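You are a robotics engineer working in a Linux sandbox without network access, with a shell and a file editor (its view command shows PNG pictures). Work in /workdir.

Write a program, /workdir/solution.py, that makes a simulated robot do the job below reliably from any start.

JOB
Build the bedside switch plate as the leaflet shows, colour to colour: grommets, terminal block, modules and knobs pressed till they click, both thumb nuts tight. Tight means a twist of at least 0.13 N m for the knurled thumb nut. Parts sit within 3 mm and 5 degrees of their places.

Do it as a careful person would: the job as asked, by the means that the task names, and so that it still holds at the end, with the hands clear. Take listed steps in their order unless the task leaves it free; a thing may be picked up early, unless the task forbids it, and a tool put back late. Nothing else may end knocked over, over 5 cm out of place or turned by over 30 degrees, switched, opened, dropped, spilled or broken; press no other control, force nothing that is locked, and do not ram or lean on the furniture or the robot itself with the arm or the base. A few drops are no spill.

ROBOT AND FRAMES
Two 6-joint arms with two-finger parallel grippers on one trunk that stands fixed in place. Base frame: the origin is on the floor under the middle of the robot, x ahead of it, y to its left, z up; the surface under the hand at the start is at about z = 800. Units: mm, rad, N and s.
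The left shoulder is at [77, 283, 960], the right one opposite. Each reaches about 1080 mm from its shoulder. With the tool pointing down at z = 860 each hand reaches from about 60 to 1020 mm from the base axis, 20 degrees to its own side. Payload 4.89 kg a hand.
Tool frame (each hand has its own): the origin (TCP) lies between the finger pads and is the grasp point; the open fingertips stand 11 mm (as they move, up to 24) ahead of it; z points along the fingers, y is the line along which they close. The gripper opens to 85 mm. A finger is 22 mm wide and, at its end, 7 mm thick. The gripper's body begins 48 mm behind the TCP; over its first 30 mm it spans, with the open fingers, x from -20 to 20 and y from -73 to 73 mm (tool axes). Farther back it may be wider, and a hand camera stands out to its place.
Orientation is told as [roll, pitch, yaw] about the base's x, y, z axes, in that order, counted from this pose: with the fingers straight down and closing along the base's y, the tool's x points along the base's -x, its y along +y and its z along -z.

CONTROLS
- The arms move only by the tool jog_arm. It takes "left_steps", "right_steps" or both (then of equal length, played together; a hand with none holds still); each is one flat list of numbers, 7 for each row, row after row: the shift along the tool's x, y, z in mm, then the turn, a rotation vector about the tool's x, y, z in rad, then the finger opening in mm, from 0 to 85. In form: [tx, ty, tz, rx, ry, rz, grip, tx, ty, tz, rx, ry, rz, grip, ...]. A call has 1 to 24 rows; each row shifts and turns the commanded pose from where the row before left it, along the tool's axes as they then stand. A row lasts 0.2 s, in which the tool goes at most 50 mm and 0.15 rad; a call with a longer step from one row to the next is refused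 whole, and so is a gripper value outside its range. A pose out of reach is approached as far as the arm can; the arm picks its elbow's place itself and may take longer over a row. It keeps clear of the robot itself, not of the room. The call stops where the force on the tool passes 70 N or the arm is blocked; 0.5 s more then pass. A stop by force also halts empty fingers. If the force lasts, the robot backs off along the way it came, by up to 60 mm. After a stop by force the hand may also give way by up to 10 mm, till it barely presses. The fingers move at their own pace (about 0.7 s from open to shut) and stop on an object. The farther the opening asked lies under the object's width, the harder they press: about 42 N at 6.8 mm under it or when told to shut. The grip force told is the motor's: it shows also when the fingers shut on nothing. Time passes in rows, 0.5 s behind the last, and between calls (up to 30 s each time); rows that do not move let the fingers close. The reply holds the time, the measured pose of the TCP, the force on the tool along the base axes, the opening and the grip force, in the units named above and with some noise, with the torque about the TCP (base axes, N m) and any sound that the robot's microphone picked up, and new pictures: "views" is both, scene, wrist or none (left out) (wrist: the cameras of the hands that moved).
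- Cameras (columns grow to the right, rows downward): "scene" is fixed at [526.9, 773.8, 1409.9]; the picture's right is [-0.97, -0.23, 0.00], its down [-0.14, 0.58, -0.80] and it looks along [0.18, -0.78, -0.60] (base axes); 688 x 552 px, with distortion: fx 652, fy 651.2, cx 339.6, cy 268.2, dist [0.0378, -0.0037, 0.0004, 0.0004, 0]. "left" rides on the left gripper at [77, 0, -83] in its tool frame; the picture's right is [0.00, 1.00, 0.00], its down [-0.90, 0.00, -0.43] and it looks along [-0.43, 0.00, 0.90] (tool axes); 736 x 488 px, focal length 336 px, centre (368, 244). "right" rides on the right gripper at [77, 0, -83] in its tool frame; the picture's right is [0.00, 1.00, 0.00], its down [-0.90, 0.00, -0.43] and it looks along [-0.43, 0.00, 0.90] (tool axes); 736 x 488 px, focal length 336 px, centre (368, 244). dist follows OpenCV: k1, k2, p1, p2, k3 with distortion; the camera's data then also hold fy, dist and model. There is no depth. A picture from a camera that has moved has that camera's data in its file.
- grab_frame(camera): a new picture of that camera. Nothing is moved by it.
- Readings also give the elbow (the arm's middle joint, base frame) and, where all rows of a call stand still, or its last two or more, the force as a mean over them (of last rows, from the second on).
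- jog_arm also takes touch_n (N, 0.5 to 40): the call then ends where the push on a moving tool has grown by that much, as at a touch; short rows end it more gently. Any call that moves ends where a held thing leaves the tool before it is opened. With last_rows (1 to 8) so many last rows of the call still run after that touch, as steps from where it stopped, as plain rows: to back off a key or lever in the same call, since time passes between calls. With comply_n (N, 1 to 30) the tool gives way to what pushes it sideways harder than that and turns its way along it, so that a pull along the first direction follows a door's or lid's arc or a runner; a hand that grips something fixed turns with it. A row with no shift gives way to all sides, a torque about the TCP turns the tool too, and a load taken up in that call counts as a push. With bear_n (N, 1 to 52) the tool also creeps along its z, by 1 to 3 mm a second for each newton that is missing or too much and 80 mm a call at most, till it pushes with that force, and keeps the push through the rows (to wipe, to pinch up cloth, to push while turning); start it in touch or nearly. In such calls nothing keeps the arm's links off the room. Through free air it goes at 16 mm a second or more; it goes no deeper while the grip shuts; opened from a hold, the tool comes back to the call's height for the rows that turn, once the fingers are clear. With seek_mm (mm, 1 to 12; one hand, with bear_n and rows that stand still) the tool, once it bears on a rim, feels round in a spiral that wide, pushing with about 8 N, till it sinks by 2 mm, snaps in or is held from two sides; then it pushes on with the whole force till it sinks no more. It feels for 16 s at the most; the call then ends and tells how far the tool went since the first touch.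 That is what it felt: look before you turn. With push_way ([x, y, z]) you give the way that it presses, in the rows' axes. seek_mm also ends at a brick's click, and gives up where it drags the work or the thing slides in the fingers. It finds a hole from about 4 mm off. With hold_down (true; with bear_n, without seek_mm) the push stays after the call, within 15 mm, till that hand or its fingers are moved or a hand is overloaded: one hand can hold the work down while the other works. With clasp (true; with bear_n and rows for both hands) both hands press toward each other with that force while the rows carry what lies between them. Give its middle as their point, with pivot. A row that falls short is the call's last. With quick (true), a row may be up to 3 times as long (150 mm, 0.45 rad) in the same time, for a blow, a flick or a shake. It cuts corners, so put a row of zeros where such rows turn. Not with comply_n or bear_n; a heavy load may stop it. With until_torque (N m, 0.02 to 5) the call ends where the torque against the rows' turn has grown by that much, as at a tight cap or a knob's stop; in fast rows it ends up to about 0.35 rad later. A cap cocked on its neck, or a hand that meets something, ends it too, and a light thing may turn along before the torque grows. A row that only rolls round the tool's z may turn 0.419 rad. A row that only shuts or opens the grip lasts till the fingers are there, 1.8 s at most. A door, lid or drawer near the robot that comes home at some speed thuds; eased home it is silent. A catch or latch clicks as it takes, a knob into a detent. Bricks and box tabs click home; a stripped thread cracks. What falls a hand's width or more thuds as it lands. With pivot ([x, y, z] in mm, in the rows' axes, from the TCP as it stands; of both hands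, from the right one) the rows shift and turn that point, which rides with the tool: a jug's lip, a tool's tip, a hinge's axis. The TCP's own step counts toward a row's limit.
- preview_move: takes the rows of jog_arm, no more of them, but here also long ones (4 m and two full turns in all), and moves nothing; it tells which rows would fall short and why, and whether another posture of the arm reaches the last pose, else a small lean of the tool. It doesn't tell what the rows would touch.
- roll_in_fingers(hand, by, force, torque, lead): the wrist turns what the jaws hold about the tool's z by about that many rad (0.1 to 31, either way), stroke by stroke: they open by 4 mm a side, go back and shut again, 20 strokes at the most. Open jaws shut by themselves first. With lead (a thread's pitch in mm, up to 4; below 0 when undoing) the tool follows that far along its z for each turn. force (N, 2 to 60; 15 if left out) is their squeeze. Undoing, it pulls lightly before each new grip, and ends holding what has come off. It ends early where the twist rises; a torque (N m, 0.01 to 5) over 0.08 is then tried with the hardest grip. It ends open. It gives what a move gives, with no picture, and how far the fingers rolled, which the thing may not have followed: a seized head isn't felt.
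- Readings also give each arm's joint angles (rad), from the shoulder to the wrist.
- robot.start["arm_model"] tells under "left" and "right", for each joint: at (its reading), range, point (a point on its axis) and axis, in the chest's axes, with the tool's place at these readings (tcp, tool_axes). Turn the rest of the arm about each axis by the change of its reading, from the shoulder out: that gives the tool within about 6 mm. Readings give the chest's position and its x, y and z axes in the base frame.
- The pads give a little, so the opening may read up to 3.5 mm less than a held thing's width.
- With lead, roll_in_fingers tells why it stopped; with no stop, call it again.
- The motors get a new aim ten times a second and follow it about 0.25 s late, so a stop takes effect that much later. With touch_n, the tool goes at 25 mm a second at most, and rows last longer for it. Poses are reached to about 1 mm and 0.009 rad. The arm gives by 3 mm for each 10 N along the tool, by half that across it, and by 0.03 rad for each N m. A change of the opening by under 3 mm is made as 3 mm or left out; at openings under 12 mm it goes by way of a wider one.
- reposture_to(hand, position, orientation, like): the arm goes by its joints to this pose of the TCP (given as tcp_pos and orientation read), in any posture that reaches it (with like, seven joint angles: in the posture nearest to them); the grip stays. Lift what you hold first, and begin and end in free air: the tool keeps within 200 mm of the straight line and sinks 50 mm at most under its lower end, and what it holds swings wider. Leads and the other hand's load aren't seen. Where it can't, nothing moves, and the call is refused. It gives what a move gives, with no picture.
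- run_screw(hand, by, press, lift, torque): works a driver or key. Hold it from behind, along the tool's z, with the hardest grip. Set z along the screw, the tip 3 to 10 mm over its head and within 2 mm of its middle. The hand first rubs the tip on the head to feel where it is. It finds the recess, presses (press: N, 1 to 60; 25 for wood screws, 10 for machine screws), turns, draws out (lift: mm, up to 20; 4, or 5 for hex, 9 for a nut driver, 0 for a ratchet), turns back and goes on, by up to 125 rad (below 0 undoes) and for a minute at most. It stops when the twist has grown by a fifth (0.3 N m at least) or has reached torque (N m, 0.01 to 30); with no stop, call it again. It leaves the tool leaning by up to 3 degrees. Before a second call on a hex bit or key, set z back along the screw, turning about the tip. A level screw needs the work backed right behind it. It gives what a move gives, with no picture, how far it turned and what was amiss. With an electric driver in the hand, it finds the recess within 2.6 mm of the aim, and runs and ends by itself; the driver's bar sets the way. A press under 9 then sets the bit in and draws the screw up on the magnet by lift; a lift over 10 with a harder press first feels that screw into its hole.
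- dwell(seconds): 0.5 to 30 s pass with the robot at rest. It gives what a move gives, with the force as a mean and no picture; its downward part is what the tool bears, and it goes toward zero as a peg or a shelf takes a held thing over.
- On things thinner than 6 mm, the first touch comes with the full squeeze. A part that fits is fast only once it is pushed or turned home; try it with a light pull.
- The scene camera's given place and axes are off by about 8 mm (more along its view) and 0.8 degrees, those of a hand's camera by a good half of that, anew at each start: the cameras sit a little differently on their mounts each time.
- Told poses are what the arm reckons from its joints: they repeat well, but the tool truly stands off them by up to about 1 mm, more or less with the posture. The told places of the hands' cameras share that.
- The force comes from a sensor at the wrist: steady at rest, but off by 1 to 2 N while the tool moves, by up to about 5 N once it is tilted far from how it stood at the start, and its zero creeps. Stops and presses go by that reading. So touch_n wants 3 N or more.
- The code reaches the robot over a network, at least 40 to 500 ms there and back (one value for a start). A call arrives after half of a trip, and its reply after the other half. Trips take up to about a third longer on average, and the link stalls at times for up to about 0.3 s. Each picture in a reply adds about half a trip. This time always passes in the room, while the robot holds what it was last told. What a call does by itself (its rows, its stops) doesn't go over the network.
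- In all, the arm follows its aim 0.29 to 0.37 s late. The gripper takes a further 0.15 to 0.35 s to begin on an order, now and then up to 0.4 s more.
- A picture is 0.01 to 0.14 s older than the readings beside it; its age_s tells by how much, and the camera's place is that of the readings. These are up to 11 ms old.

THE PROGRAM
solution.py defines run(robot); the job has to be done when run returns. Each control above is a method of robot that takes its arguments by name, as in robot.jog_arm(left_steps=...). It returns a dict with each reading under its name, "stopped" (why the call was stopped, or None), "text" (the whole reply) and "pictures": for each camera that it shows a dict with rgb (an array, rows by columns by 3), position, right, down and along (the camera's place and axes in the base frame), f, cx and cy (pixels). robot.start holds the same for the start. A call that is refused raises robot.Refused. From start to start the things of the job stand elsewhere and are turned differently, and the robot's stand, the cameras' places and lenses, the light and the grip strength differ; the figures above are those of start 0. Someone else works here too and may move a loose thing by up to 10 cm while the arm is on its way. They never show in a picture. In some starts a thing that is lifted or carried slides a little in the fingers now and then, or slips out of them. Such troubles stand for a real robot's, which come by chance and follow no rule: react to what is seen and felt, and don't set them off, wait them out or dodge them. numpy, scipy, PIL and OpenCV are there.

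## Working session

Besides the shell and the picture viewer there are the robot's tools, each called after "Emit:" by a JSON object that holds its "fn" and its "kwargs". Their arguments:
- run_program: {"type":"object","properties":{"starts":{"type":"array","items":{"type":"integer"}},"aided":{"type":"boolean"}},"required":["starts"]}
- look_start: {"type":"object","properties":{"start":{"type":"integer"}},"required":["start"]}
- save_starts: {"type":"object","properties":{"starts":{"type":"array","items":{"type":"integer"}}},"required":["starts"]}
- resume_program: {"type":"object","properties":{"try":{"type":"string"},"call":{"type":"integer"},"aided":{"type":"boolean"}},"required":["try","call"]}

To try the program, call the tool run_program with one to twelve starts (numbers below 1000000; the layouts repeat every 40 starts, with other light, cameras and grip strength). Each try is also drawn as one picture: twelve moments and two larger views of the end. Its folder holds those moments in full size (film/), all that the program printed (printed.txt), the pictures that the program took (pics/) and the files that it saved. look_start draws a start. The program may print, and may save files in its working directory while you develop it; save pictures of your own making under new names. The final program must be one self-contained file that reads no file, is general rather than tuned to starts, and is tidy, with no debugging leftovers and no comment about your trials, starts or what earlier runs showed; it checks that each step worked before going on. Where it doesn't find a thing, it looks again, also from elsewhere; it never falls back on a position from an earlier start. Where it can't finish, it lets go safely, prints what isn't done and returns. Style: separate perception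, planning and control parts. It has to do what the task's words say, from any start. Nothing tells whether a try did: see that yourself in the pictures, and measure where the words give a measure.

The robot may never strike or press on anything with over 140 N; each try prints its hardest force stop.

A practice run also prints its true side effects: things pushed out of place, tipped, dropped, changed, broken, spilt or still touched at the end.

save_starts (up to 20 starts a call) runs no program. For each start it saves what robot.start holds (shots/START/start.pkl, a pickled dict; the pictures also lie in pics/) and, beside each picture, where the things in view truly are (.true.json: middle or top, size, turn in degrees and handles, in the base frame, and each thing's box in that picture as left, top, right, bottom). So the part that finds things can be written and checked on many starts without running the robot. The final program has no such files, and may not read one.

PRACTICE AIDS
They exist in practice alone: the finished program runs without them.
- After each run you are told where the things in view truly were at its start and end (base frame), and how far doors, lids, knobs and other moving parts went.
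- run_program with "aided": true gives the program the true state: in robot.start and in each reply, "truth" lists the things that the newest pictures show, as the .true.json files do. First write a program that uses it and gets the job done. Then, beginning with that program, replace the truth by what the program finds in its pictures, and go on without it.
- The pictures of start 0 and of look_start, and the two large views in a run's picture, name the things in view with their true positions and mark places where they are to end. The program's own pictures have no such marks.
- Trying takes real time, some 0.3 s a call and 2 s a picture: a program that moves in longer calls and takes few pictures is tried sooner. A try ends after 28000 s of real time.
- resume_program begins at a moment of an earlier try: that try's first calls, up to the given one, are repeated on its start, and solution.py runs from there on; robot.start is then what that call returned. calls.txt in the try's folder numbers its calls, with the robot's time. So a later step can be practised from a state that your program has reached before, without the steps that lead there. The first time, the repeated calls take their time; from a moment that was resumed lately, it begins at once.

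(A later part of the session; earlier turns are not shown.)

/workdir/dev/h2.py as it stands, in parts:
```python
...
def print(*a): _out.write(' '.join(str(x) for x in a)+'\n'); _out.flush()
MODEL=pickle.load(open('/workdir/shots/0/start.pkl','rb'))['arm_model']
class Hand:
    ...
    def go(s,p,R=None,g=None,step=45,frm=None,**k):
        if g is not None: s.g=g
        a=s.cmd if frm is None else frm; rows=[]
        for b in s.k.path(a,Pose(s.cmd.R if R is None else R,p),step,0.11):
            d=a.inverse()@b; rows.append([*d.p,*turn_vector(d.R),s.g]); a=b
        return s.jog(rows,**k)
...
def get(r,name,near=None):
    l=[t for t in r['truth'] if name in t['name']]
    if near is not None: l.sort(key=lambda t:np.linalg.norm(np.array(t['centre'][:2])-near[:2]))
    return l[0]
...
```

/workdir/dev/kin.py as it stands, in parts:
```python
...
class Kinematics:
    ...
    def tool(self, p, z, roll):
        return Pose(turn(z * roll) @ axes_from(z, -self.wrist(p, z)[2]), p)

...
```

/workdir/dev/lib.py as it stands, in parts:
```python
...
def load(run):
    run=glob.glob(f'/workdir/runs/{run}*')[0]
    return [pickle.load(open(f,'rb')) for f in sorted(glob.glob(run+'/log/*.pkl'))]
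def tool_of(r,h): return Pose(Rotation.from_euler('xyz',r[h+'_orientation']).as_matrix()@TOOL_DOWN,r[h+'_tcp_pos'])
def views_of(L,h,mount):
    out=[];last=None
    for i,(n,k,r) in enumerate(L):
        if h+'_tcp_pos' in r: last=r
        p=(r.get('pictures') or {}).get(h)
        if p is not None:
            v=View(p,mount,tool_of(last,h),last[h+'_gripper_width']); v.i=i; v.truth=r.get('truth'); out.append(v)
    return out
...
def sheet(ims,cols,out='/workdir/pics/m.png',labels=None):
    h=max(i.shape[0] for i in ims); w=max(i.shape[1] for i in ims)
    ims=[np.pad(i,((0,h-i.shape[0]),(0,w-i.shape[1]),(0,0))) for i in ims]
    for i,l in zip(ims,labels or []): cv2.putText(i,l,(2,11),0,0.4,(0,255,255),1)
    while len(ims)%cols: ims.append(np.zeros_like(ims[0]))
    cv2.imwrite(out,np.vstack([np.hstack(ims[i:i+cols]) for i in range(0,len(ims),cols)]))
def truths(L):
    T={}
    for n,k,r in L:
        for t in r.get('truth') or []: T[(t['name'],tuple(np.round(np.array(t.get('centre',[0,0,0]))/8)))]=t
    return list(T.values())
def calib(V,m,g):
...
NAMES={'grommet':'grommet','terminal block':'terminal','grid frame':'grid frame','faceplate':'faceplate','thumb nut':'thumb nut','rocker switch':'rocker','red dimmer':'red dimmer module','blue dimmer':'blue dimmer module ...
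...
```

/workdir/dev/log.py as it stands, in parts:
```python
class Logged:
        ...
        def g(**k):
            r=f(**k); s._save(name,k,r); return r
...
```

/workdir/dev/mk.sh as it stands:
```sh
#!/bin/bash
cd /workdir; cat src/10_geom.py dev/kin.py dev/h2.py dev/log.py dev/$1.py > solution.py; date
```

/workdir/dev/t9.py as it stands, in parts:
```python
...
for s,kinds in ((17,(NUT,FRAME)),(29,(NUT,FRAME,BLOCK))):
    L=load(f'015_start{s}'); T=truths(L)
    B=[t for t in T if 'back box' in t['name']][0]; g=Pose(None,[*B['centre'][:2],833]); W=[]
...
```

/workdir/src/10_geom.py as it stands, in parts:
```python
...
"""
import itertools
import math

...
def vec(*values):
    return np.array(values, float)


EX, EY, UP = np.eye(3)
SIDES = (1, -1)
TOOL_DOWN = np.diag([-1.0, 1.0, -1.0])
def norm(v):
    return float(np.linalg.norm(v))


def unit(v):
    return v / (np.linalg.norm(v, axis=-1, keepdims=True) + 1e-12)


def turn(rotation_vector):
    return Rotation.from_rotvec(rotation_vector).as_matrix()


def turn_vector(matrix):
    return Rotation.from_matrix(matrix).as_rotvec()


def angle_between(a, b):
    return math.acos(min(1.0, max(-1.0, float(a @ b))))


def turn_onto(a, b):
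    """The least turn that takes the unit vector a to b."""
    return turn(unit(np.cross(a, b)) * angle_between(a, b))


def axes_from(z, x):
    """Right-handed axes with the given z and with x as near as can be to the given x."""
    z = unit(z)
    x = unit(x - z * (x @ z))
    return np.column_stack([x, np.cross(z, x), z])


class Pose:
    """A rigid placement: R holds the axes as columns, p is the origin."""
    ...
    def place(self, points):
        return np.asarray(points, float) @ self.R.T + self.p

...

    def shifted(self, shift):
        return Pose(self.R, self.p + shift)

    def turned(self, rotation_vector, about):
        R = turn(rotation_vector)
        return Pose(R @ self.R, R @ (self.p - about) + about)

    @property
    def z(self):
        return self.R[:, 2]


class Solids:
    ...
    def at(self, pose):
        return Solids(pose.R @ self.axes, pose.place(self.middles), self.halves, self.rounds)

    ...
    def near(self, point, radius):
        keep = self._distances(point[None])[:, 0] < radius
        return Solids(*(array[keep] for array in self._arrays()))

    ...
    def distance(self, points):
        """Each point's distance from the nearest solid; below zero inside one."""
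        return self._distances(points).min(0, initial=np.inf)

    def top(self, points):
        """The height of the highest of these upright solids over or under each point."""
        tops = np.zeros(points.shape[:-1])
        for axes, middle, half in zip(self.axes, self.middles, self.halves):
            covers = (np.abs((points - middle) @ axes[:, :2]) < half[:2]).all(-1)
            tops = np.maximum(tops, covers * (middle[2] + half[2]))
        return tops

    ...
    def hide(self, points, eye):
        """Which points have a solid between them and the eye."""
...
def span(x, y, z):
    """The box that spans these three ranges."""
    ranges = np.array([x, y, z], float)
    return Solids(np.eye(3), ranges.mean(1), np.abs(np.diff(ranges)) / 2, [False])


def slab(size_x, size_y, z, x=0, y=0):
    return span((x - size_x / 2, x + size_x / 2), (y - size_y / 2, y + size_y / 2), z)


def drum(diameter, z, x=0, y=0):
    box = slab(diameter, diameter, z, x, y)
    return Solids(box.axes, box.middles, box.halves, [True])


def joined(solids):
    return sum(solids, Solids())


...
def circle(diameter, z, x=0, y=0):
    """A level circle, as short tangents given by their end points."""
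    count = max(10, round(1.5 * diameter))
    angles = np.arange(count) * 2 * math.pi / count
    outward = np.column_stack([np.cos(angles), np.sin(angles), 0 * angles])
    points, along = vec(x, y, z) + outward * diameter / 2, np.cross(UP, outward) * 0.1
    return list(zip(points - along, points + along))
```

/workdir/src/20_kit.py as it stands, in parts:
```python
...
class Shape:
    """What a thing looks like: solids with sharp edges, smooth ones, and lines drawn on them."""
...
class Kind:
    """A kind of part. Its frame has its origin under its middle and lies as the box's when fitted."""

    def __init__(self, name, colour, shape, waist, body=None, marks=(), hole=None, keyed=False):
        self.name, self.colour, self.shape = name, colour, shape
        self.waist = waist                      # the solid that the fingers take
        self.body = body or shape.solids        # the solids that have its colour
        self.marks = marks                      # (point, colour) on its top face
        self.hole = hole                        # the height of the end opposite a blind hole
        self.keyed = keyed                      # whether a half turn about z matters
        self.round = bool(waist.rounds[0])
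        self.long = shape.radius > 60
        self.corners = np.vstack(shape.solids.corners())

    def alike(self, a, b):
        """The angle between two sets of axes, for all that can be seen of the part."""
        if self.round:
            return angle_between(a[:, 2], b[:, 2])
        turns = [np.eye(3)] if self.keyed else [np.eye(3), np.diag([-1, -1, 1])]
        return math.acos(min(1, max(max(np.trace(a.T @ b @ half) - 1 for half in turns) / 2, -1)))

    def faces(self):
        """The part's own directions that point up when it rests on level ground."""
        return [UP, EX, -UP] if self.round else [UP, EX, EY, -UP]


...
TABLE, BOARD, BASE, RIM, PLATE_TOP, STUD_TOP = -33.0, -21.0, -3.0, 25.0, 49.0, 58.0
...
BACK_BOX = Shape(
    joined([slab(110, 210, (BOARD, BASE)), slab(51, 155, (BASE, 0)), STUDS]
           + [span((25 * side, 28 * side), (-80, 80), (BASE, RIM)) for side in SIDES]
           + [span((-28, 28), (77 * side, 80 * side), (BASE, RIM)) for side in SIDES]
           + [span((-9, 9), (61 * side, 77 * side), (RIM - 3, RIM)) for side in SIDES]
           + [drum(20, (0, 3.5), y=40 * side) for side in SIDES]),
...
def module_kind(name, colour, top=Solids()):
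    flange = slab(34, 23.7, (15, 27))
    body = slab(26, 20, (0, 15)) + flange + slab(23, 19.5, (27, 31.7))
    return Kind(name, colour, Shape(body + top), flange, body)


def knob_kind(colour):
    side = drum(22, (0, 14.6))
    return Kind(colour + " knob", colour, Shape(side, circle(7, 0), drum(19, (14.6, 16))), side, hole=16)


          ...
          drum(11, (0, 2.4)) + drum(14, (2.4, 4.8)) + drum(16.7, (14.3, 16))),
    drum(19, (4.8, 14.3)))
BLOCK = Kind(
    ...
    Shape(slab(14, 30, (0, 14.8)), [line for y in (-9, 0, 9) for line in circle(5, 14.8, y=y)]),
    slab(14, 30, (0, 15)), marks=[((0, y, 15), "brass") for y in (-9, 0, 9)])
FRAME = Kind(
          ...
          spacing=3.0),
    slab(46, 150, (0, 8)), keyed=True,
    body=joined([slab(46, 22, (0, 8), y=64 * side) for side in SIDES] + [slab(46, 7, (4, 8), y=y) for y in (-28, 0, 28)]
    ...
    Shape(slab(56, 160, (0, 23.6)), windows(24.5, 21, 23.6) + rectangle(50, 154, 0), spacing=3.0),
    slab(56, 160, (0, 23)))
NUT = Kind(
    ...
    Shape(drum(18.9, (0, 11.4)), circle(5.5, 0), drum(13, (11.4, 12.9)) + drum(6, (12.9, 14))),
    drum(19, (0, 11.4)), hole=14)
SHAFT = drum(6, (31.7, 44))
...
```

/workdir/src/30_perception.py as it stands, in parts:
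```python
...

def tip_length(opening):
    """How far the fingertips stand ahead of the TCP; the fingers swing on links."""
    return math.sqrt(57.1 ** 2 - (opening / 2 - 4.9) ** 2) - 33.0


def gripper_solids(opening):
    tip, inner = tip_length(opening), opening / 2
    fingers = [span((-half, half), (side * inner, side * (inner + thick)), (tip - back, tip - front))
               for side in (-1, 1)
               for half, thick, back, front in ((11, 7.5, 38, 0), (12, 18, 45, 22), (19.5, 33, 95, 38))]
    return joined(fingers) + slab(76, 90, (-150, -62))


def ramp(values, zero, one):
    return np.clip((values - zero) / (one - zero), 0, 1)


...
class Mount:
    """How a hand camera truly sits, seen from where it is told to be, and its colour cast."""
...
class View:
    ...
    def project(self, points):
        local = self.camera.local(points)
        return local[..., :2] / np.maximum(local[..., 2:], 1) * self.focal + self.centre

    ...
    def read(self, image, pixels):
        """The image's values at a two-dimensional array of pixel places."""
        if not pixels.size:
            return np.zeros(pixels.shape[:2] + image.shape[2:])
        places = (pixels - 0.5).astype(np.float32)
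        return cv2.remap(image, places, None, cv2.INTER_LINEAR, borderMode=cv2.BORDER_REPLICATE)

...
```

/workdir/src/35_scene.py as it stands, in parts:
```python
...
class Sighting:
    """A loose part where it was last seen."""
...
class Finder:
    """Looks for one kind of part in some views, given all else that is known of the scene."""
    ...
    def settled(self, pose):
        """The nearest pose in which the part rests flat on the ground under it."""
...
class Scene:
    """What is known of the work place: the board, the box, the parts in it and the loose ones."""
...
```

```bash
cd /workdir; cat > dev/t11.py <<'E'
exec(open('/workdir/dev/lib.py').read())
for run in ('016_start0','016_start6','016_start29','015_start11'):
    L=load(run)
    for h in ('left','right'):
        V=views_of(L,h,Mount())
        A=np.vstack([np.hstack([np.eye(3),v.tool.R]) for v in V]); b=np.hstack([v.told.p-v.tool.place((77,0,-83)) for v in V])
        x=np.linalg.lstsq(A,b,rcond=None)[0]
        rel=np.array([turn_vector(v.tool.R.T@v.told.R) for v in V])
        print(run,h,len(V),x.round(2),'res %.2f'%(A@x-b).std(),rel.mean(0).round(4).tolist(),rel.std(0).round(4).tolist())
print(L[0][2]['arm_model']['right'])
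print({k:v for k,v in L[0][2]['pictures']['left'].items() if k!='rgb'})
E
python3 dev/t11.py
```

```text
016_start0 left 22 [-0.    0.16  0.38 -0.15  0.02 -0.13] res 0.25 [-0.3493, -0.348, 1.5412] [0.0014, 0.0012, 0.0009]
016_start0 right 23 [-0.61  0.35 -0.22 -0.35  0.02 -0.03] res 0.24 [-0.3493, -0.3485, 1.5415] [0.0008, 0.0012, 0.001]
016_start6 left 19 [ 0.11 -0.3   0.65 -0.29  0.11  0.08] res 0.26 [-0.3487, -0.3495, 1.5419] [0.0015, 0.0013, 0.0006]
016_start6 right 15 [ 0.9   0.65 -0.23 -0.1  -0.12 -0.25] res 0.31 [-0.3482, -0.3492, 1.5417] [0.0014, 0.0016, 0.0007]
016_start29 left 19 [ 0.19  0.46  0.26 -0.26 -0.14 -0.2 ] res 0.26 [-0.3492, -0.3472, 1.5424] [0.0012, 0.0011, 0.0008]
016_start29 right 18 [-0.76  0.49  0.07 -0.28 -0.06  0.16] res 0.28 [-0.3502, -0.3482, 1.5421] [0.001, 0.0015, 0.0007]
015_start11 left 9 [-0.58 -0.2   0.38 -0.25  0.06 -0.2 ] res 0.17 [-0.3505, -0.3493, 1.5437] [0.0013, 0.0016, 0.0007]
015_start11 right 8 [ 0.39 -0.95  0.24 -0.51  0.11  0.81] res 0.21 [-0.3501, -0.3491, 1.544] [0.001, 0.0014, 0.0009]
{'at': [0.12427, -0.04625, 0.0, 1.67307, 1.62839, 1.56992, 0.12444], 'range': [[-2.96706, 2.96706], [-1.65806, 1.95477], [0.0, 0.0], [0.03491, 2.86234], [-1.15192, 4.76475], [-2.96706, 2.96706], [-3.05433, 3.05433]], 'point': [[60.0, -420.0, 0.0], [42.9, -283.1, 0.0], [42.9, -283.1, 0.0], [39.6, -415.5, 424.5], [428.0, -367.0, 402.6], [412.3, -241.0, 402.6], [511.6, -228.5, 302.7]], 'axis': [[0.0, 0.0, 1.0], [-0.1239, 0.9923, 0.0], [0.0, 0.0, 0.0], [-0.1239, 0.9923, 0.0], [0.1239, -0.9923, 0.0], [-0.9923, -0.1239, -0.0015], [0.0014, 0.0011, -1.0]], 'slides': [False, False, False, False, False, False, False], 'tcp': [511.8, -228.3, 160.7], 'tool_axes': [[-1.0, 0.0003, -0.0014], [0.0003, 1.0, 0.0011], [0.0014, 0.0011, -1.0]]}
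{'position': array([ 445.5,  201.9, 1210.2]), 'right': array([0., 1., 0.]), 'down': array([ 0.9 , -0.  ,  0.43]), 'along': array([ 0.43,  0.  , -0.9 ]), 'f': 336.0, 'cx': 368.0, 'cy': 244.0, 'age_s': 0.041}
```

```bash
cd /workdir; python3 - <<'E'
import re
p='src/10_geom.py'; s=open(p).read()
s=s.replace("import itertools\n","import functools\nimport itertools\n")
s=s.replace('''    @property
    def z(self):
        return self.R[:, 2]
''','''    def toward(self, other, share):
        return Pose(turn(turn_vector(other.R @ self.R.T) * share) @ self.R, self.p + (other.p - self.p) * share)

    def angle_to(self, other):
        return math.acos(min(1.0, max(-1.0, (np.sum(self.R * other.R) - 1) / 2)))

    @property
    def z(self):
        return self.R[:, 2]
''')
s=s.replace('''        for axes, middle, half in zip(self.axes, self.middles, self.halves):
            covers''','''        for axes, middle, half in zip(self.axes, self.middles, self.halves):
            covers''')
open(p,'w').write(s)

p='src/20_kit.py'; s=open(p).read()
s=s.replace('''    def __init__(self, name, colour, shape, waist, body=None, marks=(), hole=None, keyed=False):
        self.name, self.colour, self.shape = name, colour, shape
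        self.waist = waist                      # the solid that the fingers take
''','''    def __init__(self, name, colour, shape, waist, sunk, entry, rest=0, clicks=False,
                 body=None, marks=(), hole=None, keyed=False):
        self.name, self.colour, self.shape = name, colour, shape
        self.waist = waist                      # the solid that the fingers take
        self.sunk = sunk                        # the height that the fingers leave free to fit it
        self.entry = entry                      # how far over its seat it meets what takes it
        self.rest = rest                        # how far over its seat it rests till it is made fast
        self.clicks = clicks
''')
s=s.replace("Kind(name, colour, Shape(body + top), flange, body)","Kind(name, colour, Shape(body + top), flange, sunk=17.5, entry=15, rest=5, clicks=True, body=body)")
s=s.replace('''    return Kind(colour + " knob", colour, Shape(side, circle(7, 0), drum(19, (14.6, 16))), side, hole=16)''',
'''    shape = Shape(side, circle(7, 0), drum(19, (14.6, 16)))
    return Kind(colour + " knob", colour, shape, side, sunk=3.5, entry=11, rest=5, clicks=True, hole=16)''')
s=s.replace("    drum(19, (4.8, 14.3)))","    drum(19, (4.8, 14.3)), sunk=6.5, entry=4, rest=4, clicks=True)")
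s=s.replace("    slab(14, 30, (0, 15)), marks=","    slab(14, 30, (0, 15)), sunk=5.5, entry=4, rest=4, clicks=True,\n    marks=")
s=s.replace("    slab(46, 150, (0, 8)), keyed=True,","    slab(46, 150, (0, 8)), sunk=2, entry=33, keyed=True,")
s=s.replace("    slab(56, 160, (0, 23)))","    slab(56, 160, (0, 23)), sunk=7, entry=21)")
s=s.replace("    drum(19, (0, 11.4)), hole=14)","    drum(19, (0, 11.4)), sunk=3.5, entry=9, rest=5, hole=14)")
open(p,'w').write(s)
E
cat > src/40_planning.py <<'E'


# ======================================================================================
# Planning
# ======================================================================================

# Room left to the things that stand beyond the board's far edge and its ends, in the board's frame.
FAR_SIDE = joined(span((x, 900), (-900, 900), (TABLE, TABLE + height))
                  for x, height in ((152, 35), (172, 110), (195, 330)))
BOARD_ENDS = (span((-10, 900), (375, 900), (TABLE, TABLE + 245)) + span((-900, 900), (450, 900), (TABLE, TABLE + 100))
              + span((-900, 900), (-900, -520), (TABLE, TABLE + 180)))
OVER_PARTS, OVER_BOX = BOARD + 52, 72       # carried things stay above these heights of the box's frame
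HEADINGS = [turn(UP * math.pi * i / 4) @ EX for i in range(8)]
MOST_LEAN = math.radians(61)
TURN_PER_ROW = 0.13


def leanings(angles):
    """Tool directions: straight down, and leaning to all sides by these angles."""
    return [-UP] + [turn(heading * angle) @ -UP for angle in angles for heading in HEADINGS]


def tool_axes(direction, yaw):
    return turn_onto(-UP, direction) @ turn(UP * yaw) @ TOOL_DOWN


LOOKING_AXES = np.array([tool_axes(direction, yaw) for direction in leanings((0.25, 0.5))
                         for yaw in np.arange(12) * math.pi / 6])


@functools.lru_cache(maxsize=None)
def hand_points(opening):
    """Points that cover the hand, in the tool frame, and the room that each of them needs."""
    solids = gripper_solids(opening)
    points, room = [CAMERA.p - 8 * CAMERA.z], [36]
    for middle, half, (spacing, margin) in zip(solids.middles, solids.halves, [(4, 0), (8, 0), (15, 2)] * 2 + [(30, 5)]):
        grid = vec(*itertools.product(*(np.linspace(-1, 1, math.ceil(2 * size / spacing) + 1) for size in half)))
        skin = grid[np.abs(grid).max(1) == 1]
        points += list(middle + skin * half)
        room += [margin] * len(skin)
    return np.array(points), np.array(room, float)


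def arched(values):
    """The lowest concave sequence that is nowhere under the values."""
    values = np.array(values, float)
    for _ in range(len(values) ** 2):
        values[1:-1] = np.maximum(values[1:-1], (values[:-2] + values[2:]) / 2)
    return values


class Kinematics:
    """An arm's reach and the room that it takes, with the elbow up."""

    def __init__(self, model, chest):
        points = np.array(model["point"]) + chest
        across, along = vec(*model["axis"][1]), vec(*model["tool_axes"][2])
        self.hub = points[0]
        self.upper = norm(np.cross(points[3] - points[1], across))
        self.fore = norm(np.cross(points[4] - points[3], across))
        self.offset = (points[5] - self.hub) @ across
        self.link = abs((points[6] - points[5]) @ vec(*model["axis"][5]))
        self.hand = (model["tcp"] + chest - points[5]) @ along
        self.roll_limit = model["range"][6][1] - 0.12
        self.side = np.sign(self.hub[1])
        self.park = Pose(TOOL_DOWN, (380, 480 * self.side, 1130))

    def wrist(self, p, z):
        """The wrist's centre, the normal of the arm's plane, and the axis of the wrist's middle joint."""
        centre = p - self.hand * z
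        x, y = (centre - self.hub)[:2]
        pan = math.atan2(y, x) - math.asin(min(1, max(-1, self.offset / math.hypot(x, y))))
        across = vec(-math.sin(pan), math.cos(pan), 0)
        return centre, across, unit(np.cross(z, across))

    def roll(self, tool):
        axis = self.wrist(tool.p, tool.z)[2]
        return math.atan2(-np.cross(axis, tool.R[:, 0]) @ tool.z, -axis @ tool.R[:, 0])

    def slack(self, tool):
        """How much farther the arm could stretch."""
        centre, across, axis = self.wrist(tool.p, tool.z)
        return self.upper + self.fore - norm(centre - self.link * axis - self.offset * across - self.hub)

    def reaches(self, tool):
        before_trunk = (tool.p - self.hand * tool.z)[0] > 330
        return before_trunk and self.slack(tool) > 4 and abs(self.roll(tool)) < self.roll_limit

    def covering(self, tool, opening):
        """Points that cover the hand, the wrist and the forearm, and the room that each needs."""
        centre, across, axis = self.wrist(tool.p, tool.z)
        knuckle = centre - self.link * axis
        chord = knuckle - self.offset * across - self.hub
        along = min(self.upper, (self.upper ** 2 - self.fore ** 2 + chord @ chord) / (2 * norm(chord)))
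        elbow = along * unit(chord) + math.sqrt(self.upper ** 2 - along ** 2) * unit(np.cross(chord, across))
        links = [(tool.p - 150 * tool.z, centre - 20 * tool.z), (centre, knuckle),
                 (knuckle, self.hub + chord), (self.hub + chord, self.hub + elbow)]
        arm = np.vstack([np.linspace(a, b, 5) for a, b in links])
        points, room = hand_points(round(opening))
        return np.vstack([tool.place(points), arm]), np.hstack([room, np.full(len(arm), 58)])

    def path(self, a, b):
        """Poses on the straight way from a to b; the wrist rolls the way that its range allows."""
        first, last = self.roll(a), self.roll(b)
        lean = unit(np.cross(a.z, b.z)) * angle_between(a.z, b.z)
        count = max(1, math.ceil(max(norm(b.p - a.p) / 22, (norm(lean) + abs(last - first)) / 0.11)))
        poses = []
        for share in np.linspace(0, 1, count + 1):
            p, z = a.p + (b.p - a.p) * share, turn(lean * share) @ a.z
            poses.append(Pose(turn(z * (first + (last - first) * share)) @ axes_from(z, -self.wrist(p, z)[2]), p))
        return poses


def closings(kind, up):
    """The directions, in the part's frame, along which the fingers can close on it, with its width."""
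    if not kind.round:
        axes = [axis for axis in (EX, EY) if abs(axis @ up) < 0.8]
    elif abs(up[2]) > 0.97:
        axes = [turn(UP * math.pi * i / 8) @ EX for i in range(8)]
    else:
        axes = [unit(np.cross(UP, up))]
    half = kind.waist.halves[0]
    widths = [2 * (half[0] if kind.round else half @ axis) for axis in axes]
    return [(axis * side, width) for axis, width in zip(axes, widths) for side in SIDES if width < 70]


def best_hold(kind, axes, width, floors):
    """The grip with these tool axes that lays the most pad on the part, and that share.

    Each floor is a direction of the part and the height along it that the fingers stay above.
    """
    across, closing, approach = axes.T
    half = np.minimum(kind.waist.halves[0], 12) * (UP if kind.round else 1 - np.abs(closing))
    contact = vec(*itertools.product(np.linspace(-0.9, 0.9, 4), repeat=3)) * half
    aside, deep = (grid.reshape(-1, 1) for grid in np.meshgrid(np.arange(-12, 13), np.arange(-6, 14, 0.5)))
    covered = ramp(np.abs(contact @ across - aside), 11.5, 9.5) * ramp(deep - contact @ approach, -1, 1.5)
    merit = covered.mean(1) + 0.003 * (deep - np.abs(aside))[:, 0]
    tips = kind.waist.middles[0] + aside * across + deep * approach
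    for up, floor in floors:
        merit[tips @ up - 11 * abs(across @ up) - (width / 2 + 14) * abs(closing @ up) < floor] = 0
    return Pose(axes, tips[merit.argmax()] - approach * tip_length(width)), merit.max()


class Carry:
    """A planned carry: the arm, the tool's pose in the part's frame, and the part's goal."""

    def __init__(self, arm, sighting, grip, width, opening):
        self.arm, self.sighting, self.kind, self.grip = arm, sighting, sighting.kind, grip
        self.width, self.opening = width, opening
        self.goal, self.final = None, False

    @property
    def away(self):
        """The way from which the hand comes to the part."""
        closing = self.sighting.pose.R @ self.grip.R[:, 1]
        return unit(UP - closing * closing[2])

    def laid(self, face, heading):
        """The part's axes when that face of it is up and the fingers close along the heading."""
        return axes_from(UP, heading) @ axes_from(face, self.grip.R[:, 1]).T


class Planner:
    """Finds poses and ways that the arms reach and that keep clear of what is in the scene."""

    def __init__(self, scene, kinematics):
        self.scene, self.kinematics = scene, kinematics

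    def obstacles(self, arm, without=None):
        """All that an arm has to keep clear of, the other arm in its park too."""
        side = -self.kinematics[arm].side
        parked = span((-200, 520), (370 * side, 600 * side), (1085, 1500))
        loose = joined(sighting.solids() for sighting in self.scene.loose if sighting is not without)
        return self.scene.fixed() + loose + (FAR_SIDE + BOARD_ENDS).at(self.scene.board) + parked

    def free(self, arm, tools, openings, obstacles, margin):
        """Whether the arm reaches all these poses and keeps the margin there at all these openings."""
        kinematics = self.kinematics[arm]
        if not all(map(kinematics.reaches, tools)):
            return False
        for tool, opening in itertools.product(tools, openings):
            points, room = kinematics.covering(tool, opening)
            close = np.linalg.norm(points - tool.p, axis=1) + room < 110
            for chosen, solids in ((close, obstacles.near(tool.p, 115 + margin)), (~close, obstacles)):
                if (solids.distance(points[chosen]) - room[chosen]).min() < margin:
                    return False
        return True

    def route(self, arm, start, goal, opening, load=np.zeros((0, 3))):
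        """Poses that lead over everything to the goal; load holds a held part's corners in the tool frame."""
        kinematics, scene = self.kinematics[arm], self.scene
        below = (slab(3000, 3000, (TABLE, OVER_PARTS)) + slab(110, 210, (TABLE, OVER_BOX))).at(scene.box)
        below += BOARD_ENDS.at(scene.board)
        far_side = FAR_SIDE.at(scene.board)

        def cover(tool):
            points, room = kinematics.covering(tool, opening)
            return np.vstack([points, tool.place(load)]), np.hstack([room, np.zeros(len(load))])

        def lift(tool):
            points, room = cover(tool)
            return max(0, (below.top(points) + room - points[:, 2]).max())

        def pull(tool):
            for back in range(0, 200, 4):
                points, room = cover(tool.shifted(-EX * back))
                if kinematics.slack(tool.shifted(-EX * back)) > 3 and (far_side.distance(points) - room).min() > 0:
                    break
            return back

        tools = kinematics.path(start, goal)
        for need, way in ((lift, UP), (pull, -EX), (lift, UP)):
            tools = [tool.shifted(way * amount) for tool, amount in zip(tools, arched([need(tool) for tool in tools]))]
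        return tools + [goal]

    def viewpoints(self, arm, now, target, distance, count, slant=0.6, apart=0.75, axis=None):
        """Tool poses that show the target from different sides, along the axis if one is given."""
        kinematics, obstacles, fixed = self.kinematics[arm], self.obstacles(arm), self.scene.fixed()
        tools = [Pose(R, target - R @ CAMERA.place(UP * distance)) for R in LOOKING_AXES]
        sights = -LOOKING_AXES @ CAMERA.z
        rolls = vec(*map(kinematics.roll, tools))
        costs = 0.3 * np.arccos(-LOOKING_AXES[:, 2, 2]) + 3 * np.maximum(np.arccos(sights[:, 2]) - slant, 0)
        if axis is not None:
            costs -= 2 * np.abs(sights @ axis)
        around = target + 6 * vec(EX, -EX, EY, -EY, UP)
        chosen = []
        for _ in range(count):
            for index in np.argsort(costs + 0.07 * np.abs(rolls - kinematics.roll(now))):
                tool = tools[index]
                if fixed.hide(around, tool.place(CAMERA.p)).sum() < 2 and self.free(arm, [tool], [85], obstacles, 12):
                    break
            else:
                break
            now = tool
            chosen.append(tool)
            unlike = np.arccos(np.clip(sights @ sights[index], -1, 1)) + 0.15 * np.abs(rolls - rolls[index])
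            costs = costs + 2 * np.maximum(apart - unlike, 0)
        return chosen

    def approach(self, point, opening, arm):
        """The arm and the most upright tool pose that bring the fingertips down to a point."""
        for direction in leanings((0.1, 0.2, 0.3)):
            for name, yaw in itertools.product(sorted(self.kinematics, key=lambda name: name != arm), (1, -1, 0, 2)):
                tool = Pose(tool_axes(direction, yaw * math.pi / 2), point - direction * tip_length(opening))
                if self.free(name, [tool, tool.shifted(UP * 20)], [opening], self.obstacles(name), 0.3):
                    return name, tool
        return None, None

    def takings(self, sighting, faces, most_lean, sunk, arm):
        """The ways to take a part that leave one of its faces free to be turned up, the best first.

        faces gives those directions of the part for a closing direction; arm is the one preferred.
        """
        kind, pose, up = sighting.kind, sighting.pose, sighting.pose.R[2]
        options = []
        for (closing, width), pitch in itertools.product(closings(kind, up), np.radians(np.arange(-82.5, 83, 7.5))):
            approach = turn(closing * pitch) @ unit(closing * (closing @ up) - up)
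            axes = np.column_stack([np.cross(closing, approach), closing, approach])
            for face, higher in itertools.product(faces(closing), (0, 3, 7, 14)):
                lean, last_lean = angle_between(approach, -up), angle_between(approach, -face)
                if lean > MOST_LEAN or last_lean > most_lean:
                    continue
                floors = [(up, (kind.corners @ up).min() + 2.2 + higher), (face, (kind.corners @ face).min() + sunk)]
                grip, hold = best_hold(kind, axes, width, floors)
                tool = pose @ grip
                for name, (spare, margin) in itertools.product(self.kinematics, ((16, 1.8), (8, 0.5))):
                    kinematics = self.kinematics[name]
                    if hold > 0.3 and kinematics.reaches(tool):
                        cost = (lean ** 2 + 1.5 * last_lean ** 2 + 0.2 * (lean + last_lean) - hold + 0.5 * (spare < 16)
                                + 0.02 * abs(kinematics.roll(tool)) + 0.15 * (name != arm)
                                + 0.003 * max(0, 80 - kinematics.slack(tool)))
                        options.append((cost, Carry(name, sighting, grip, width, width + spare), face, margin))
        obstacles = {name: self.obstacles(name, sighting) for name in self.kinematics}
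        for _, carry, face, margin in sorted(options, key=lambda option: option[0]):
            tools = [(pose @ carry.grip).shifted(carry.away * height) for height in (0, 12, 30)]
            if self.free(carry.arm, tools, [carry.opening, carry.width], obstacles[carry.arm], margin):
                yield carry, face

    def seats(self, carry, goal):
        """Whether the part, held as it is, can be brought down to this seat and let go."""
        tools = [(goal @ carry.grip).shifted(UP * height) for height in (0, carry.kind.entry + 12)]
        obstacles = self.obstacles(carry.arm, carry.sighting)
        return self.free(carry.arm, tools, [carry.width, carry.width + 8], obstacles, 0.3)

    def insertion(self, sighting, seat, arm):
        """A carry straight to the seat, with the tool as upright as the arms' reach allows."""
        kind, box = sighting.kind, self.scene.box
        high = box.place(seat) + UP * (kind.sunk + kind.entry + 40)
        leans = (lean for lean in np.radians(np.arange(0, 31, 7.5)) for side in SIDES
                 for kinematics in self.kinematics.values()
                 if kinematics.reaches(Pose(turn(EX * side * lean) @ TOOL_DOWN, high)))
        for carry, face in self.takings(sighting, lambda closing: [UP], next(leans, 0.5) + 0.15, kind.sunk, arm):
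            now = sighting.pose @ carry.grip
            goals = [Pose(carry.laid(face, box.R @ heading), box.place(seat)) for heading in HEADINGS[::2]]
            for goal in sorted(goals, key=lambda goal: 4 * abs((goal @ carry.grip).R[1, 1]) + now.angle_to(goal @ carry.grip)):
                if kind.alike(goal.R, box.R) < 0.1 and self.seats(carry, goal):
                    carry.goal, carry.final = goal, True
                    return carry
        return None

    def clearings(self, sighting):
        """Level places with room round them where the part can be set down, the handiest first."""
        scene, radius = self.scene, sighting.kind.shape.radius
        places = scene.board.place(list(itertools.product((-215, -85, -45, 0, 45), range(-300, 301, 30), [0])))
        fixed = scene.fixed()
        places[:, 2] = fixed.top(places)
        rims = fixed.top(places[:, None] + (radius + 15) * np.array(HEADINGS))
        loose = joined(other.solids() for other in scene.loose if other is not sighting)
        room = (loose + BACK_BOX.solids.at(scene.box)).distance(places + UP * 8) - radius
        costs = (np.linalg.norm(places - sighting.middle, axis=1) + np.linalg.norm(places - scene.box.p, axis=1)
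                 + 2 * np.maximum(places[:, 0] - 720, 0) + 4 * np.maximum(60 - room, 0)
                 + 150 * (places[:, 2] < scene.board.p[2] + BOARD - 5))
        good = (room > 22) & (np.abs(rims - places[:, 2:]).max(1) < 2) & (places[:, 2] < scene.board.p[2] + BOARD + 5)
        return places[good][np.argsort(costs[good])]

    def layings(self, carry, face):
        """Poses in which the held part can be set down with that face up."""
        kind, now = carry.kind, carry.sighting.pose
        obstacles = self.obstacles(carry.arm, carry.sighting)
        turns = sorted((carry.laid(face, heading) for heading in HEADINGS), key=lambda R: now.angle_to(Pose(R)))
        for place, R in itertools.product(self.clearings(carry.sighting)[:24], turns):
            goal = Pose(R, place - R @ kind.shape.middle * (1, 1, 0) - UP * (kind.corners @ face).min())
            tools = [(goal @ carry.grip).shifted(UP * height) for height in (0, 50)]
            if self.free(carry.arm, tools, [carry.width + 16], obstacles, 1.5):
                yield goal

    def staging(self, sighting, faces, arm, then):
        """A carry to a clearing with one of these faces up, from where `then` finds a way on."""
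        for carry, face in itertools.islice(self.takings(sighting, faces, MOST_LEAN, 2.2, arm), 30):
            for goal in itertools.islice(self.layings(carry, face), 8):
                if self.supposing(sighting, goal, then):
                    carry.goal = goal
                    return carry
        return None

    def supposing(self, sighting, pose, plan):
        """What the plan would find if the part lay in this pose."""
        actual, sighting.pose = sighting.pose, pose
        found = plan(sighting)
        sighting.pose = actual
        return found

    def plan(self, sighting, seat, arm):
        """The next carry on a part's way to its seat: there, or to stand it up, or to lay it handier."""
        def insert(part):
            return self.insertion(part, seat, arm)

        def stand_up(part):
            return self.staging(part, lambda closing: [UP], arm, insert)

        def sides(closing):
            return [np.cross(closing, UP) * side for side in SIDES]

        return (insert(sighting) or stand_up(sighting) or self.staging(sighting, sides, arm, stand_up)
                or self.staging(sighting, lambda closing: sides(closing) + [-UP], arm, bool))
E
python3 - <<'E'
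p='/workdir/src/30_perception.py'; s=open(p).read()
s=s.replace('''def tip_length(opening):''','''CAMERA = Pose(axes_from(vec(-0.43, 0, 0.903), EY), (76.8, 0, -83))     # in the tool frame


def tip_length(opening):''')
open(p,'w').write(s)
E
cat > dev/t12.py <<'E'
exec(open('/workdir/dev/lib.py').read())
L=load('016_start0'); st=L[0][2]
K={h:Kinematics(st['arm_model'][h],vec(*st['chest position'])) for h in ('left','right')}
for h in K:
    e=[]
    for n,k,r in L:
        if h+'_elbow' in r:
            P,_=K[h].covering(tool_of(r,h),85); e.append([*(P[-1]-r[h+'_elbow']),abs(K[h].roll(tool_of(r,h)))-abs(r[h+'_joint angles'][6])])
    print(h,np.abs(e).max(0),len(P))
E
python3 dev/t12.py
```

```text
left [3.05 7.72 0.74 0.  ] 697
right [4.15 7.23 0.67 0.  ] 697
```

```bash
cd /workdir; cat > dev/layouts.py <<'E'
def layout(s,rng):
    th={}
    for c in ['scene','left','right']:
        for t in json.load(open(f'/workdir/shots/{s}/pics/000_{c}.true.json'))['things']:
            th[(t['name'],tuple(t.get('centre',t.get('top',[]))))]=t
    T=list(th.values()); out=[]
    for kind in {k for k,_ in LEAFLET}:
        for t in T:
            if NAMES[kind.name] not in t['name']: continue
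            yaw=math.radians(t['yaw']); tilt=t['tilt']
            if tilt<30: R=turn(UP*(yaw+math.pi/2))
            elif tilt>150: R=turn(EX*math.pi)
            else: R=turn(UP*rng.uniform(0,6.3))@turn(EX*math.pi/2)
            c=vec(*t['centre']); z0=800 if c[2]-(kind.corners-kind.shape.middle)@R[2]@np.zeros(len(kind.corners))<-1 else None
            out.append([kind,R,c])
    return T,out
BOXES={}
def box_of(s,T):
    for t in T:
        if 'back box' in t['name']: return vec(*t['centre'][:2],833)
    return None
E
cat > dev/t13.py <<'E'
exec(open('/workdir/dev/lib.py').read()); exec(open('/workdir/dev/layouts.py').read())
rng=np.random.default_rng(0)
for s in range(40):
    T,_=layout(s,rng); b=box_of(s,T)
    P=[t for t in T if 'faceplate' in t['name']][0]['centre']; F=[t for t in T if 'grid frame' in t['name']][0]['centre']
    o=[(t['name'][:8],t['centre'][:2]) for t in T if any(w in t['name'] for w in ('board','ram','gun switch','chuck'))]
    print(s,b,P[:2],F[:2],o)
E
python3 dev/t13.py | sed 's/\.0//g'
```

```text
0 None [825, 315] [730, 315] [('grey gri', [730, 315]), ('glue gun', [750, -520]), ('arbor pr', [975, -230])]
1 [850.  40. 833.] [935, 277] [830, 265] [('grey gri', [830, 265]), ('drill dr', [937, 460]), ('switch k', [860, 40])]
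2 [700.  40. 833.] [775, 265] [680, 265] [('grey gri', [680, 265]), ('switch k', [710, 40]), ('drill dr', [787, 460])]
3 [750. -10. 833.] [828, 240] [730, 215] [('grey gri', [730, 215]), ('drill dr', [837, 410]), ('switch k', [760, -10])]
4 [850. -60. 833.] [891, 129] [949, -42] [('grey gri', [949, -42]), ('switch k', [860, -60])]
5 None [823, 197] [730, 215] [('grey gri', [730, 215]), ('glue gun', [750, -620]), ('arbor pr', [975, -330])]
6 [800.  90. 833.] [894, 341] [780, 315] [('grey gri', [780, 315]), ('drill dr', [887, 510])]
7 None [875, 215] [787, 186] [('grey gri', [787, 186]), ('glue gun', [800, -620])]
8 [700.  40. 833.] [791, 298] [680, 265] [('grey gri', [680, 265]), ('drill dr', [787, 460]), ('switch k', [710, 40])]
9 None [925, 365] [830, 365] [('grey gri', [830, 365]), ('drill dr', [937, 560])]
10 None [875, 365] [780, 365] [('grey gri', [780, 365]), ('drill dr', [887, 560])]
11 [750. -10. 833.] [825, 215] [730, 215] [('grey gri', [730, 215]), ('drill dr', [837, 410])]
12 None [875, 315] [780, 315] [('grey gri', [780, 315]), ('drill dr', [887, 510])]
13 None [925, 265] [830, 265] [('grey gri', [830, 265])]
14 [800.  40. 833.] [875, 265] [780, 265] [('grey gri', [780, 265]), ('switch k', [810, 40])]
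15 None [1013, 120] [880, 315] [('grey gri', [880, 315])]
16 None [775, 215] [680, 215] [('grey gri', [680, 215]), ('glue gun', [700, -620])]
17 [700.  40. 833.] [775, 265] [680, 265] [('grey gri', [680, 265]), ('glue gun', [700, -570])]
18 None [925, 215] [830, 215] [('grey gri', [830, 215]), ('glue gun', [850, -620])]
19 None [817, 387] [677, 335] [('grey gri', [677, 335]), ('drill dr', [787, 560]), ('glue gun', [700, -470])]
20 None [875, 265] [780, 265] [('grey gri', [780, 265]), ('drill dr', [887, 460]), ('glue gun', [800, -570])]
21 None [825, 315] [730, 315] [('grey gri', [730, 315]), ('drill dr', [837, 510]), ('glue gun', [750, -520])]
22 [850.  40. 833.] [925, 265] [830, 265] [('grey gri', [830, 265]), ('drill dr', [937, 460]), ('switch k', [860, 40])]
23 None [825, 265] [730, 265] [('grey gri', [730, 265]), ('glue gun', [750, -570]), ('drill dr', [837, 460])]
24 None [821, 341] [730, 315] [('grey gri', [730, 315]), ('glue gun', [750, -520]), ('arbor pr', [975, -230])]
25 [800. -10. 833.] [910, 166] [780, 215] [('grey gri', [780, 215]), ('arbor pr', [1025, -330])]
26 [800. 140. 833.] [875, 365] [780, 365] [('grey gri', [780, 365]), ('drill dr', [887, 560]), ('switch k', [810, 140])]
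27 [800. -10. 833.] [875, 215] [780, 215] [('grey gri', [780, 215])]
28 None [789, 253] [671, 261] [('grey gri', [671, 261]), ('glue gun', [700, -570]), ('arbor pr', [925, -280]), ('drill dr', [787, 460])]
29 None [775, 315] [699, 287] [('grey gri', [699, 287]), ('drill dr', [787, 510])]
30 [750.  90. 833.] [825, 315] [730, 315] [('grey gri', [730, 315]), ('glue gun', [750, -520])]
31 [850. -60. 833.] [906, 185] [960, -40] [('grey gri', [960, -40]), ('switch k', [860, -60])]
32 [800.  90. 833.] [875, 315] [780, 315] [('grey gri', [780, 315]), ('glue gun', [800, -520])]
33 None [825, 315] [730, 315] [('grey gri', [730, 315]), ('drill dr', [837, 510])]
34 [800. -10. 833.] [875, 215] [780, 215] [('grey gri', [780, 215]), ('arbor pr', [1025, -330]), ('switch k', [810, -10])]
35 [800.  40. 833.] [875, 265] [780, 265] [('grey gri', [780, 265]), ('switch k', [810, 40])]
36 None [675, 365] [580, 365] [('grey gri', [580, 365]), ('drill dr', [687, 560]), ('arbor pr', [825, -180])]
37 [800.  90. 833.] [858, 344] [780, 315] [('grey gri', [780, 315]), ('drill dr', [887, 510]), ('switch k', [810, 90])]
38 None [934, 253] [830, 265] [('grey gri', [830, 265])]
39 [800. 140. 833.] [875, 365] [780, 365] [('grey gri', [780, 365]), ('drill dr', [887, 560]), ('switch k', [810, 140])]
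```

```bash
cd /workdir; cat > dev/layouts.py <<'E'
def layout(s,rng):
    th={}
    for c in ['scene','left','right']:
        for t in json.load(open(f'/workdir/shots/{s}/pics/000_{c}.true.json'))['things']:
            th[(t['name'],tuple(t.get('centre',t.get('top',[]))))]=t
    T=list(th.values()); b=None
    for w,d in (('grid frame',(20,-225)),('press ram',(-225,320)),('gun switch',(0,610)),('chuck',(-87,-420)),('back box',(0,0))):
        for t in T:
            if w in t['name']: b=vec(t['centre'][0]+d[0],t['centre'][1]+d[1],833)
    sc=Scene(Pose(None,b))
    for kind in dict.fromkeys(k for k,_ in LEAFLET):
        for t in T:
            if NAMES[kind.name] not in t['name']: continue
            yaw=math.radians(t['yaw']); tilt=t['tilt']
            if tilt<30: R=turn(UP*(yaw+math.pi/2))
            elif tilt>150: R=turn(EX*math.pi)
            else: R=turn(UP*rng.uniform(0,6.3))@turn(EX*math.pi/2)
            c=vec(*t['centre']); p=Finder(sc,kind,[]).settled(Pose(R,c-R@kind.shape.middle))
            sc.loose.append(Sighting(kind,p,1,1,1))
    return sc
E
cat > dev/t13.py <<'E'
exec(open('/workdir/dev/lib.py').read()); exec(open('/workdir/dev/layouts.py').read())
st=pickle.load(open('/workdir/shots/0/start.pkl','rb'))
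K={h:Kinematics(st['arm_model'][h],vec(*st['chest position'])) for h in ('left','right')}
for s in map(int,sys.argv[1:]):
    rng=np.random.default_rng(s)
    sc=layout(s,rng); pl=Planner(sc,K); arm='left'; out=[]; t0=time.time(); tm=0
    for kind,seat in LEAFLET:
        si=[x for x in sc.loose if x.kind is kind][0]; o=kind.name.split()[0][:3]+kind.name.split()[-1][0]+':'
        for i in range(5):
            t1=time.time(); c=pl.plan(si,seat,arm); tm=max(tm,time.time()-t1)
            if c is None: o+='FAIL'; break
            arm=c.arm; a,b=si.pose@c.grip,c.goal@c.grip
            o+='%s%.0f/%.0f%s '%(arm[0].upper(),math.degrees(angle_between(a.z,-UP)),math.degrees(angle_between(b.z,-UP)),'t' if c.opening-c.width<10 else '')
            si.pose=c.goal
            if c.final: break
        sc.loose.remove(si); sc.fitted.append((kind,seat)); out.append(o)
    print(s,sc.box.p[:2],'%.0fs max %.1f'%(time.time()-t0,tm),''.join(out).replace('0/0',''),flush=True)
E
(timeout 550 python3 dev/t13.py $(seq 0 2 38) > /tmp/a.txt 2>&1 &) ; timeout 550 python3 dev/t13.py $(seq 1 2 39) > /tmp/b.txt 2>&1; sleep 5; sort -n /tmp/a.txt /tmp/b.txt
```

```text
0 [750.  90.] 49s max 10.8 grog:L grog:L terb:L grif:L rocs:L38/53 R redd:L L30/60 L blud:L45/45 L chac:R38/53 R facf:L8/8 thun:L23/23t L L L L thun:L redk:L bluk:R 
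1 [850.  40.] 56s max 10.9 grog:L grog:L terb:L grif:L rocs:R53/38 L8/8 redd:FAILblud:R R45/45 R8/8 chac:FAILfacf:FAILthun:R15/15 R R R R thun:R redk:FAILbluk:R8/8 
2 [700.  40.] 5s max 0.9 grog:L grog:L terb:L grif:L rocs:FAILredd:FAILblud:L53/38 L chac:R38/53 R facf:L15/15 L thun:R thun:R redk:R bluk:R 
3 [750. -10.] 7s max 1.1 grog:L grog:L8/8 terb:L grif:L rocs:R38/53t R53/38 R45/45 R redd:L L45/45 L blud:R R38/53 R chac:R45/45 R facf:L23/23 L thun:R thun:R redk:R bluk:R 
5 [750. -10.] 11s max 5.7 grog:L grog:L terb:L grif:L rocs:FAILredd:L L53/38 R blud:FAILchac:R8/8 R53/38 R facf:L8/8 thun:R thun:R redk:R bluk:R 
7 [800. -10.] 3s max 0.4 grog:L grog:L terb:L grif:L rocs:R53/38 R redd:R53/38t R blud:FAILchac:R15/15 L45/45 L facf:L15/15 L thun:R thun:R redk:R bluk:R 
9 [850. 140.] 57s max 10.3 grog:L grog:L terb:L grif:L rocs:R15/15 R30/60 L8/8 redd:FAILblud:R53/38 L8/8 chac:L23/23 L53/38 L facf:L8/8 thun:L thun:R R R R R redk:L8/8 bluk:L 
11 [750. -10.] 5s max 1.2 grog:L grog:L terb:L grif:L rocs:R R53/38 R redd:FAILblud:FAILchac:R45/45 R facf:L15/15 L thun:L thun:R redk:R bluk:R 
13 [850.  40.] 12s max 3.2 grog:L grog:L terb:L grif:L rocs:R R38/53 L8/8 redd:R45/45 L8/8 blud:R15/15 R53/38 R8/8 chac:R23/23 L53/38 L facf:L8/8t thun:L thun:R redk:R L bluk:R8/8 
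15 [900.  90.] 12s max 1.7 grog:L grog:L8/8 terb:L grif:L8/8 rocs:R38/53 L8/8 redd:FAILblud:R L45/45 L15/15 chac:FAILfacf:FAILthun:L thun:R15/15 redk:L8/8 bluk:R15/15t R53/38 L15/15 
17 [700.  40.] 11s max 7.4 grog:L grog:L terb:L grif:L rocs:L53/38 L redd:L blud:FAILchac:L L53/38 R facf:L15/15 L thun:R thun:R redk:R bluk:R 
19 [700. 140.] 5s max 0.6 grog:L grog:L terb:L grif:L rocs:R L38/53 L redd:L53/38 L blud:R R30/60t R chac:L15/15 L45/45 L facf:FAILthun:L thun:L redk:L bluk:L 
21 [750.  90.] 5s max 2.4 grog:L grog:L terb:Lt grif:L rocs:L53/38 L redd:FAILblud:L53/38 L chac:L8/8 R53/38 R facf:L8/8 thun:FAILthun:L redk:R bluk:R 
23 [750.  40.] 5s max 0.5 grog:L grog:L terb:L grif:L rocs:R38/53 R redd:R45/45 R blud:R30/60 R chac:R R53/38 R facf:L15/15 L thun:R thun:R redk:Rt R53/38 R bluk:R 
25 [800. -10.] 6s max 0.6 grog:L8/8 grog:L terb:L grif:L rocs:FAILredd:R45/45 L blud:R R38/53 R chac:R15/15 R45/45 R facf:FAILthun:R thun:R redk:R bluk:R 
27 [800. -10.] 9s max 4.4 grog:L grog:L terb:L grif:L rocs:L45/45 R redd:R R45/45 R blud:R30/60 R chac:L30/30 L38/53 L facf:L15/15 L thun:L thun:R redk:R bluk:R 
29 [700.  90.] 50s max 9.2 grog:L grog:L terb:L grif:L rocs:FAILredd:FAILblud:FAILchac:FAILfacf:L8/8 thun:L thun:R23/23t R R R R redk:R15/15 R30/60 R bluk:R 
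```

```bash
cd /workdir; cat > dev/t14.py <<'E'
exec(open('/workdir/dev/lib.py').read()); exec(open('/workdir/dev/layouts.py').read())
st=pickle.load(open('/workdir/shots/0/start.pkl','rb'))
K={h:Kinematics(st['arm_model'][h],vec(*st['chest position'])) for h in ('left','right')}
for s in (2,29,5):
    sc=layout(s,np.random.default_rng(s)); pl=Planner(sc,K)
    for si in sc.loose:
        if si.kind in MODULES: print(s,si.kind.name,si.middle-sc.box.p,si.pose.z,len(list(itertools.islice(pl.takings(si,lambda c:[np.cross(c,UP)*d for d in SIDES],1.1,2.2,'left'),3))),len(pl.clearings(si)))
E
python3 dev/t14.py
```

```text
2 rocker switch [   2.   -370.    -21.15] [1.   0.08 0.  ] 0 25
2 red dimmer [ 137.   -131.     -9.15] [0.95 0.3  0.  ] 0 24
2 blue dimmer [-116.   -125.     -9.15] [-0.91 -0.41  0.  ] 3 24
2 charger [  32.   -154.     -9.15] [ 0.55 -0.84  0.  ] 3 29
29 rocker switch [ 127.   -313.     -9.15] [ 0.31 -0.95 -0.  ] 0 32
29 red dimmer [ 119.   -132.     -9.15] [-0.05  1.    0.  ] 0 26
29 blue dimmer [ 122.   -196.     -9.15] [-0.13  0.99  0.  ] 0 26
29 charger [133.    22.    -9.15] [1.  0.1 0. ] 3 32
5 rocker switch [  63.   -372.    -21.15] [-0.94 -0.35  0.  ] 0 31
5 red dimmer [101.     3.    -9.15] [-0.93 -0.37  0.  ] 3 26
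5 blue dimmer [ 127.   -213.     -9.15] [-0.1   0.99  0.  ] 0 26
5 charger [121.   -62.    -9.15] [0.97 0.23 0.  ] 3 31
```

```bash
cd /workdir; cat > dev/t15.py <<'E'
exec(open('/workdir/dev/lib.py').read())
ims=[]
for s in (6,11,17,29):
    L=load(f'015_start{s}'); T=truths(L)
    B=[t for t in T if 'back box' in t['name']][0]; g=Pose(None,[*B['centre'][:2],833])
    print(s,[(t['name'],(vec(*t['centre'])-g.p).tolist(),t.get('size'),t.get('yaw')) for t in T if any(w in t['name'] for w in ('leaflet','press','board','drill driver','gun')) and 'size' in t])
    row=[]
    for h,ys in (('left',(450,0)),('right',(0,-500))):
        m=Mount(); A=views_of(L,h,m); V=A[3:7] if h=='left' else A[1:5]; p=calib(V,m,g)
        v=A[-1] if h=='left' else A[-2]
        X,Y=np.meshgrid(np.arange(320,-50,-1.),np.arange(*ys,-1.),indexing='ij')
        P=p.place(np.stack([X,Y,X*0+TABLE],-1)); im=v.read(v.rgb,v.project(P))[...,::-1].copy()
        for x in (152,172,195): im[320-x,::4]=(0,0,255)
        for y in range(-500,451,100):
            if ys[1]<y<=ys[0]: cv2.putText(im,str(y),(ys[0]-y,12),0,.4,(0,255,255)); im[::4,ys[0]-y]=(0,255,255)
        row.append(im)
    ims.append(np.hstack(row))
sheet(ims,2)
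E
python3 dev/t15.py
```

```text
6 [('switch kit board', [10.0, 0.0, -23.0], [720.0, 280.0, 20.0], -90.0), ('bedside switch plate leaflet', [273.0, 16.0, 100.0], [420.0, 193.0, 265.0], -93.0), ('glue gun', [-14.0, -586.0, 40.0], [60.0, 165.0, 145.0], -150.0)]
11 [('switch kit board', [10.0, 0.0, -23.0], [720.0, 280.0, 20.0], -90.0), ('bedside switch plate leaflet', [281.0, 3.0, 100.0], [420.0, 193.0, 265.0], -92.0), ('glue gun', [-14.0, -586.0, 40.0], [60.0, 165.0, 145.0], -150.0)]
17 [('switch kit board', [10.0, 0.0, -23.0], [720.0, 280.0, 20.0], -90.0), ('bedside switch plate leaflet', [260.0, 0.0, 100.0], [420.0, 193.0, 265.0], -90.0), ('drill driver', [195.0, 420.0, 111.0], [66.0, 174.0, 182.0], 90.0), ('glue gun', [-14.0, -586.0, 40.0], [60.0, 165.0, 145.0], -150.0)]
29 [('drill driver', [195.0, 420.0, 111.0], [66.0, 174.0, 182.0], 90.0), ('switch kit board', [10.0, 0.0, -23.0], [720.0, 280.0, 20.0], -90.0), ('bedside switch plate leaflet', [287.0, -6.0, 100.0], [420.0, 193.0, 265.0], -89.0)]
```

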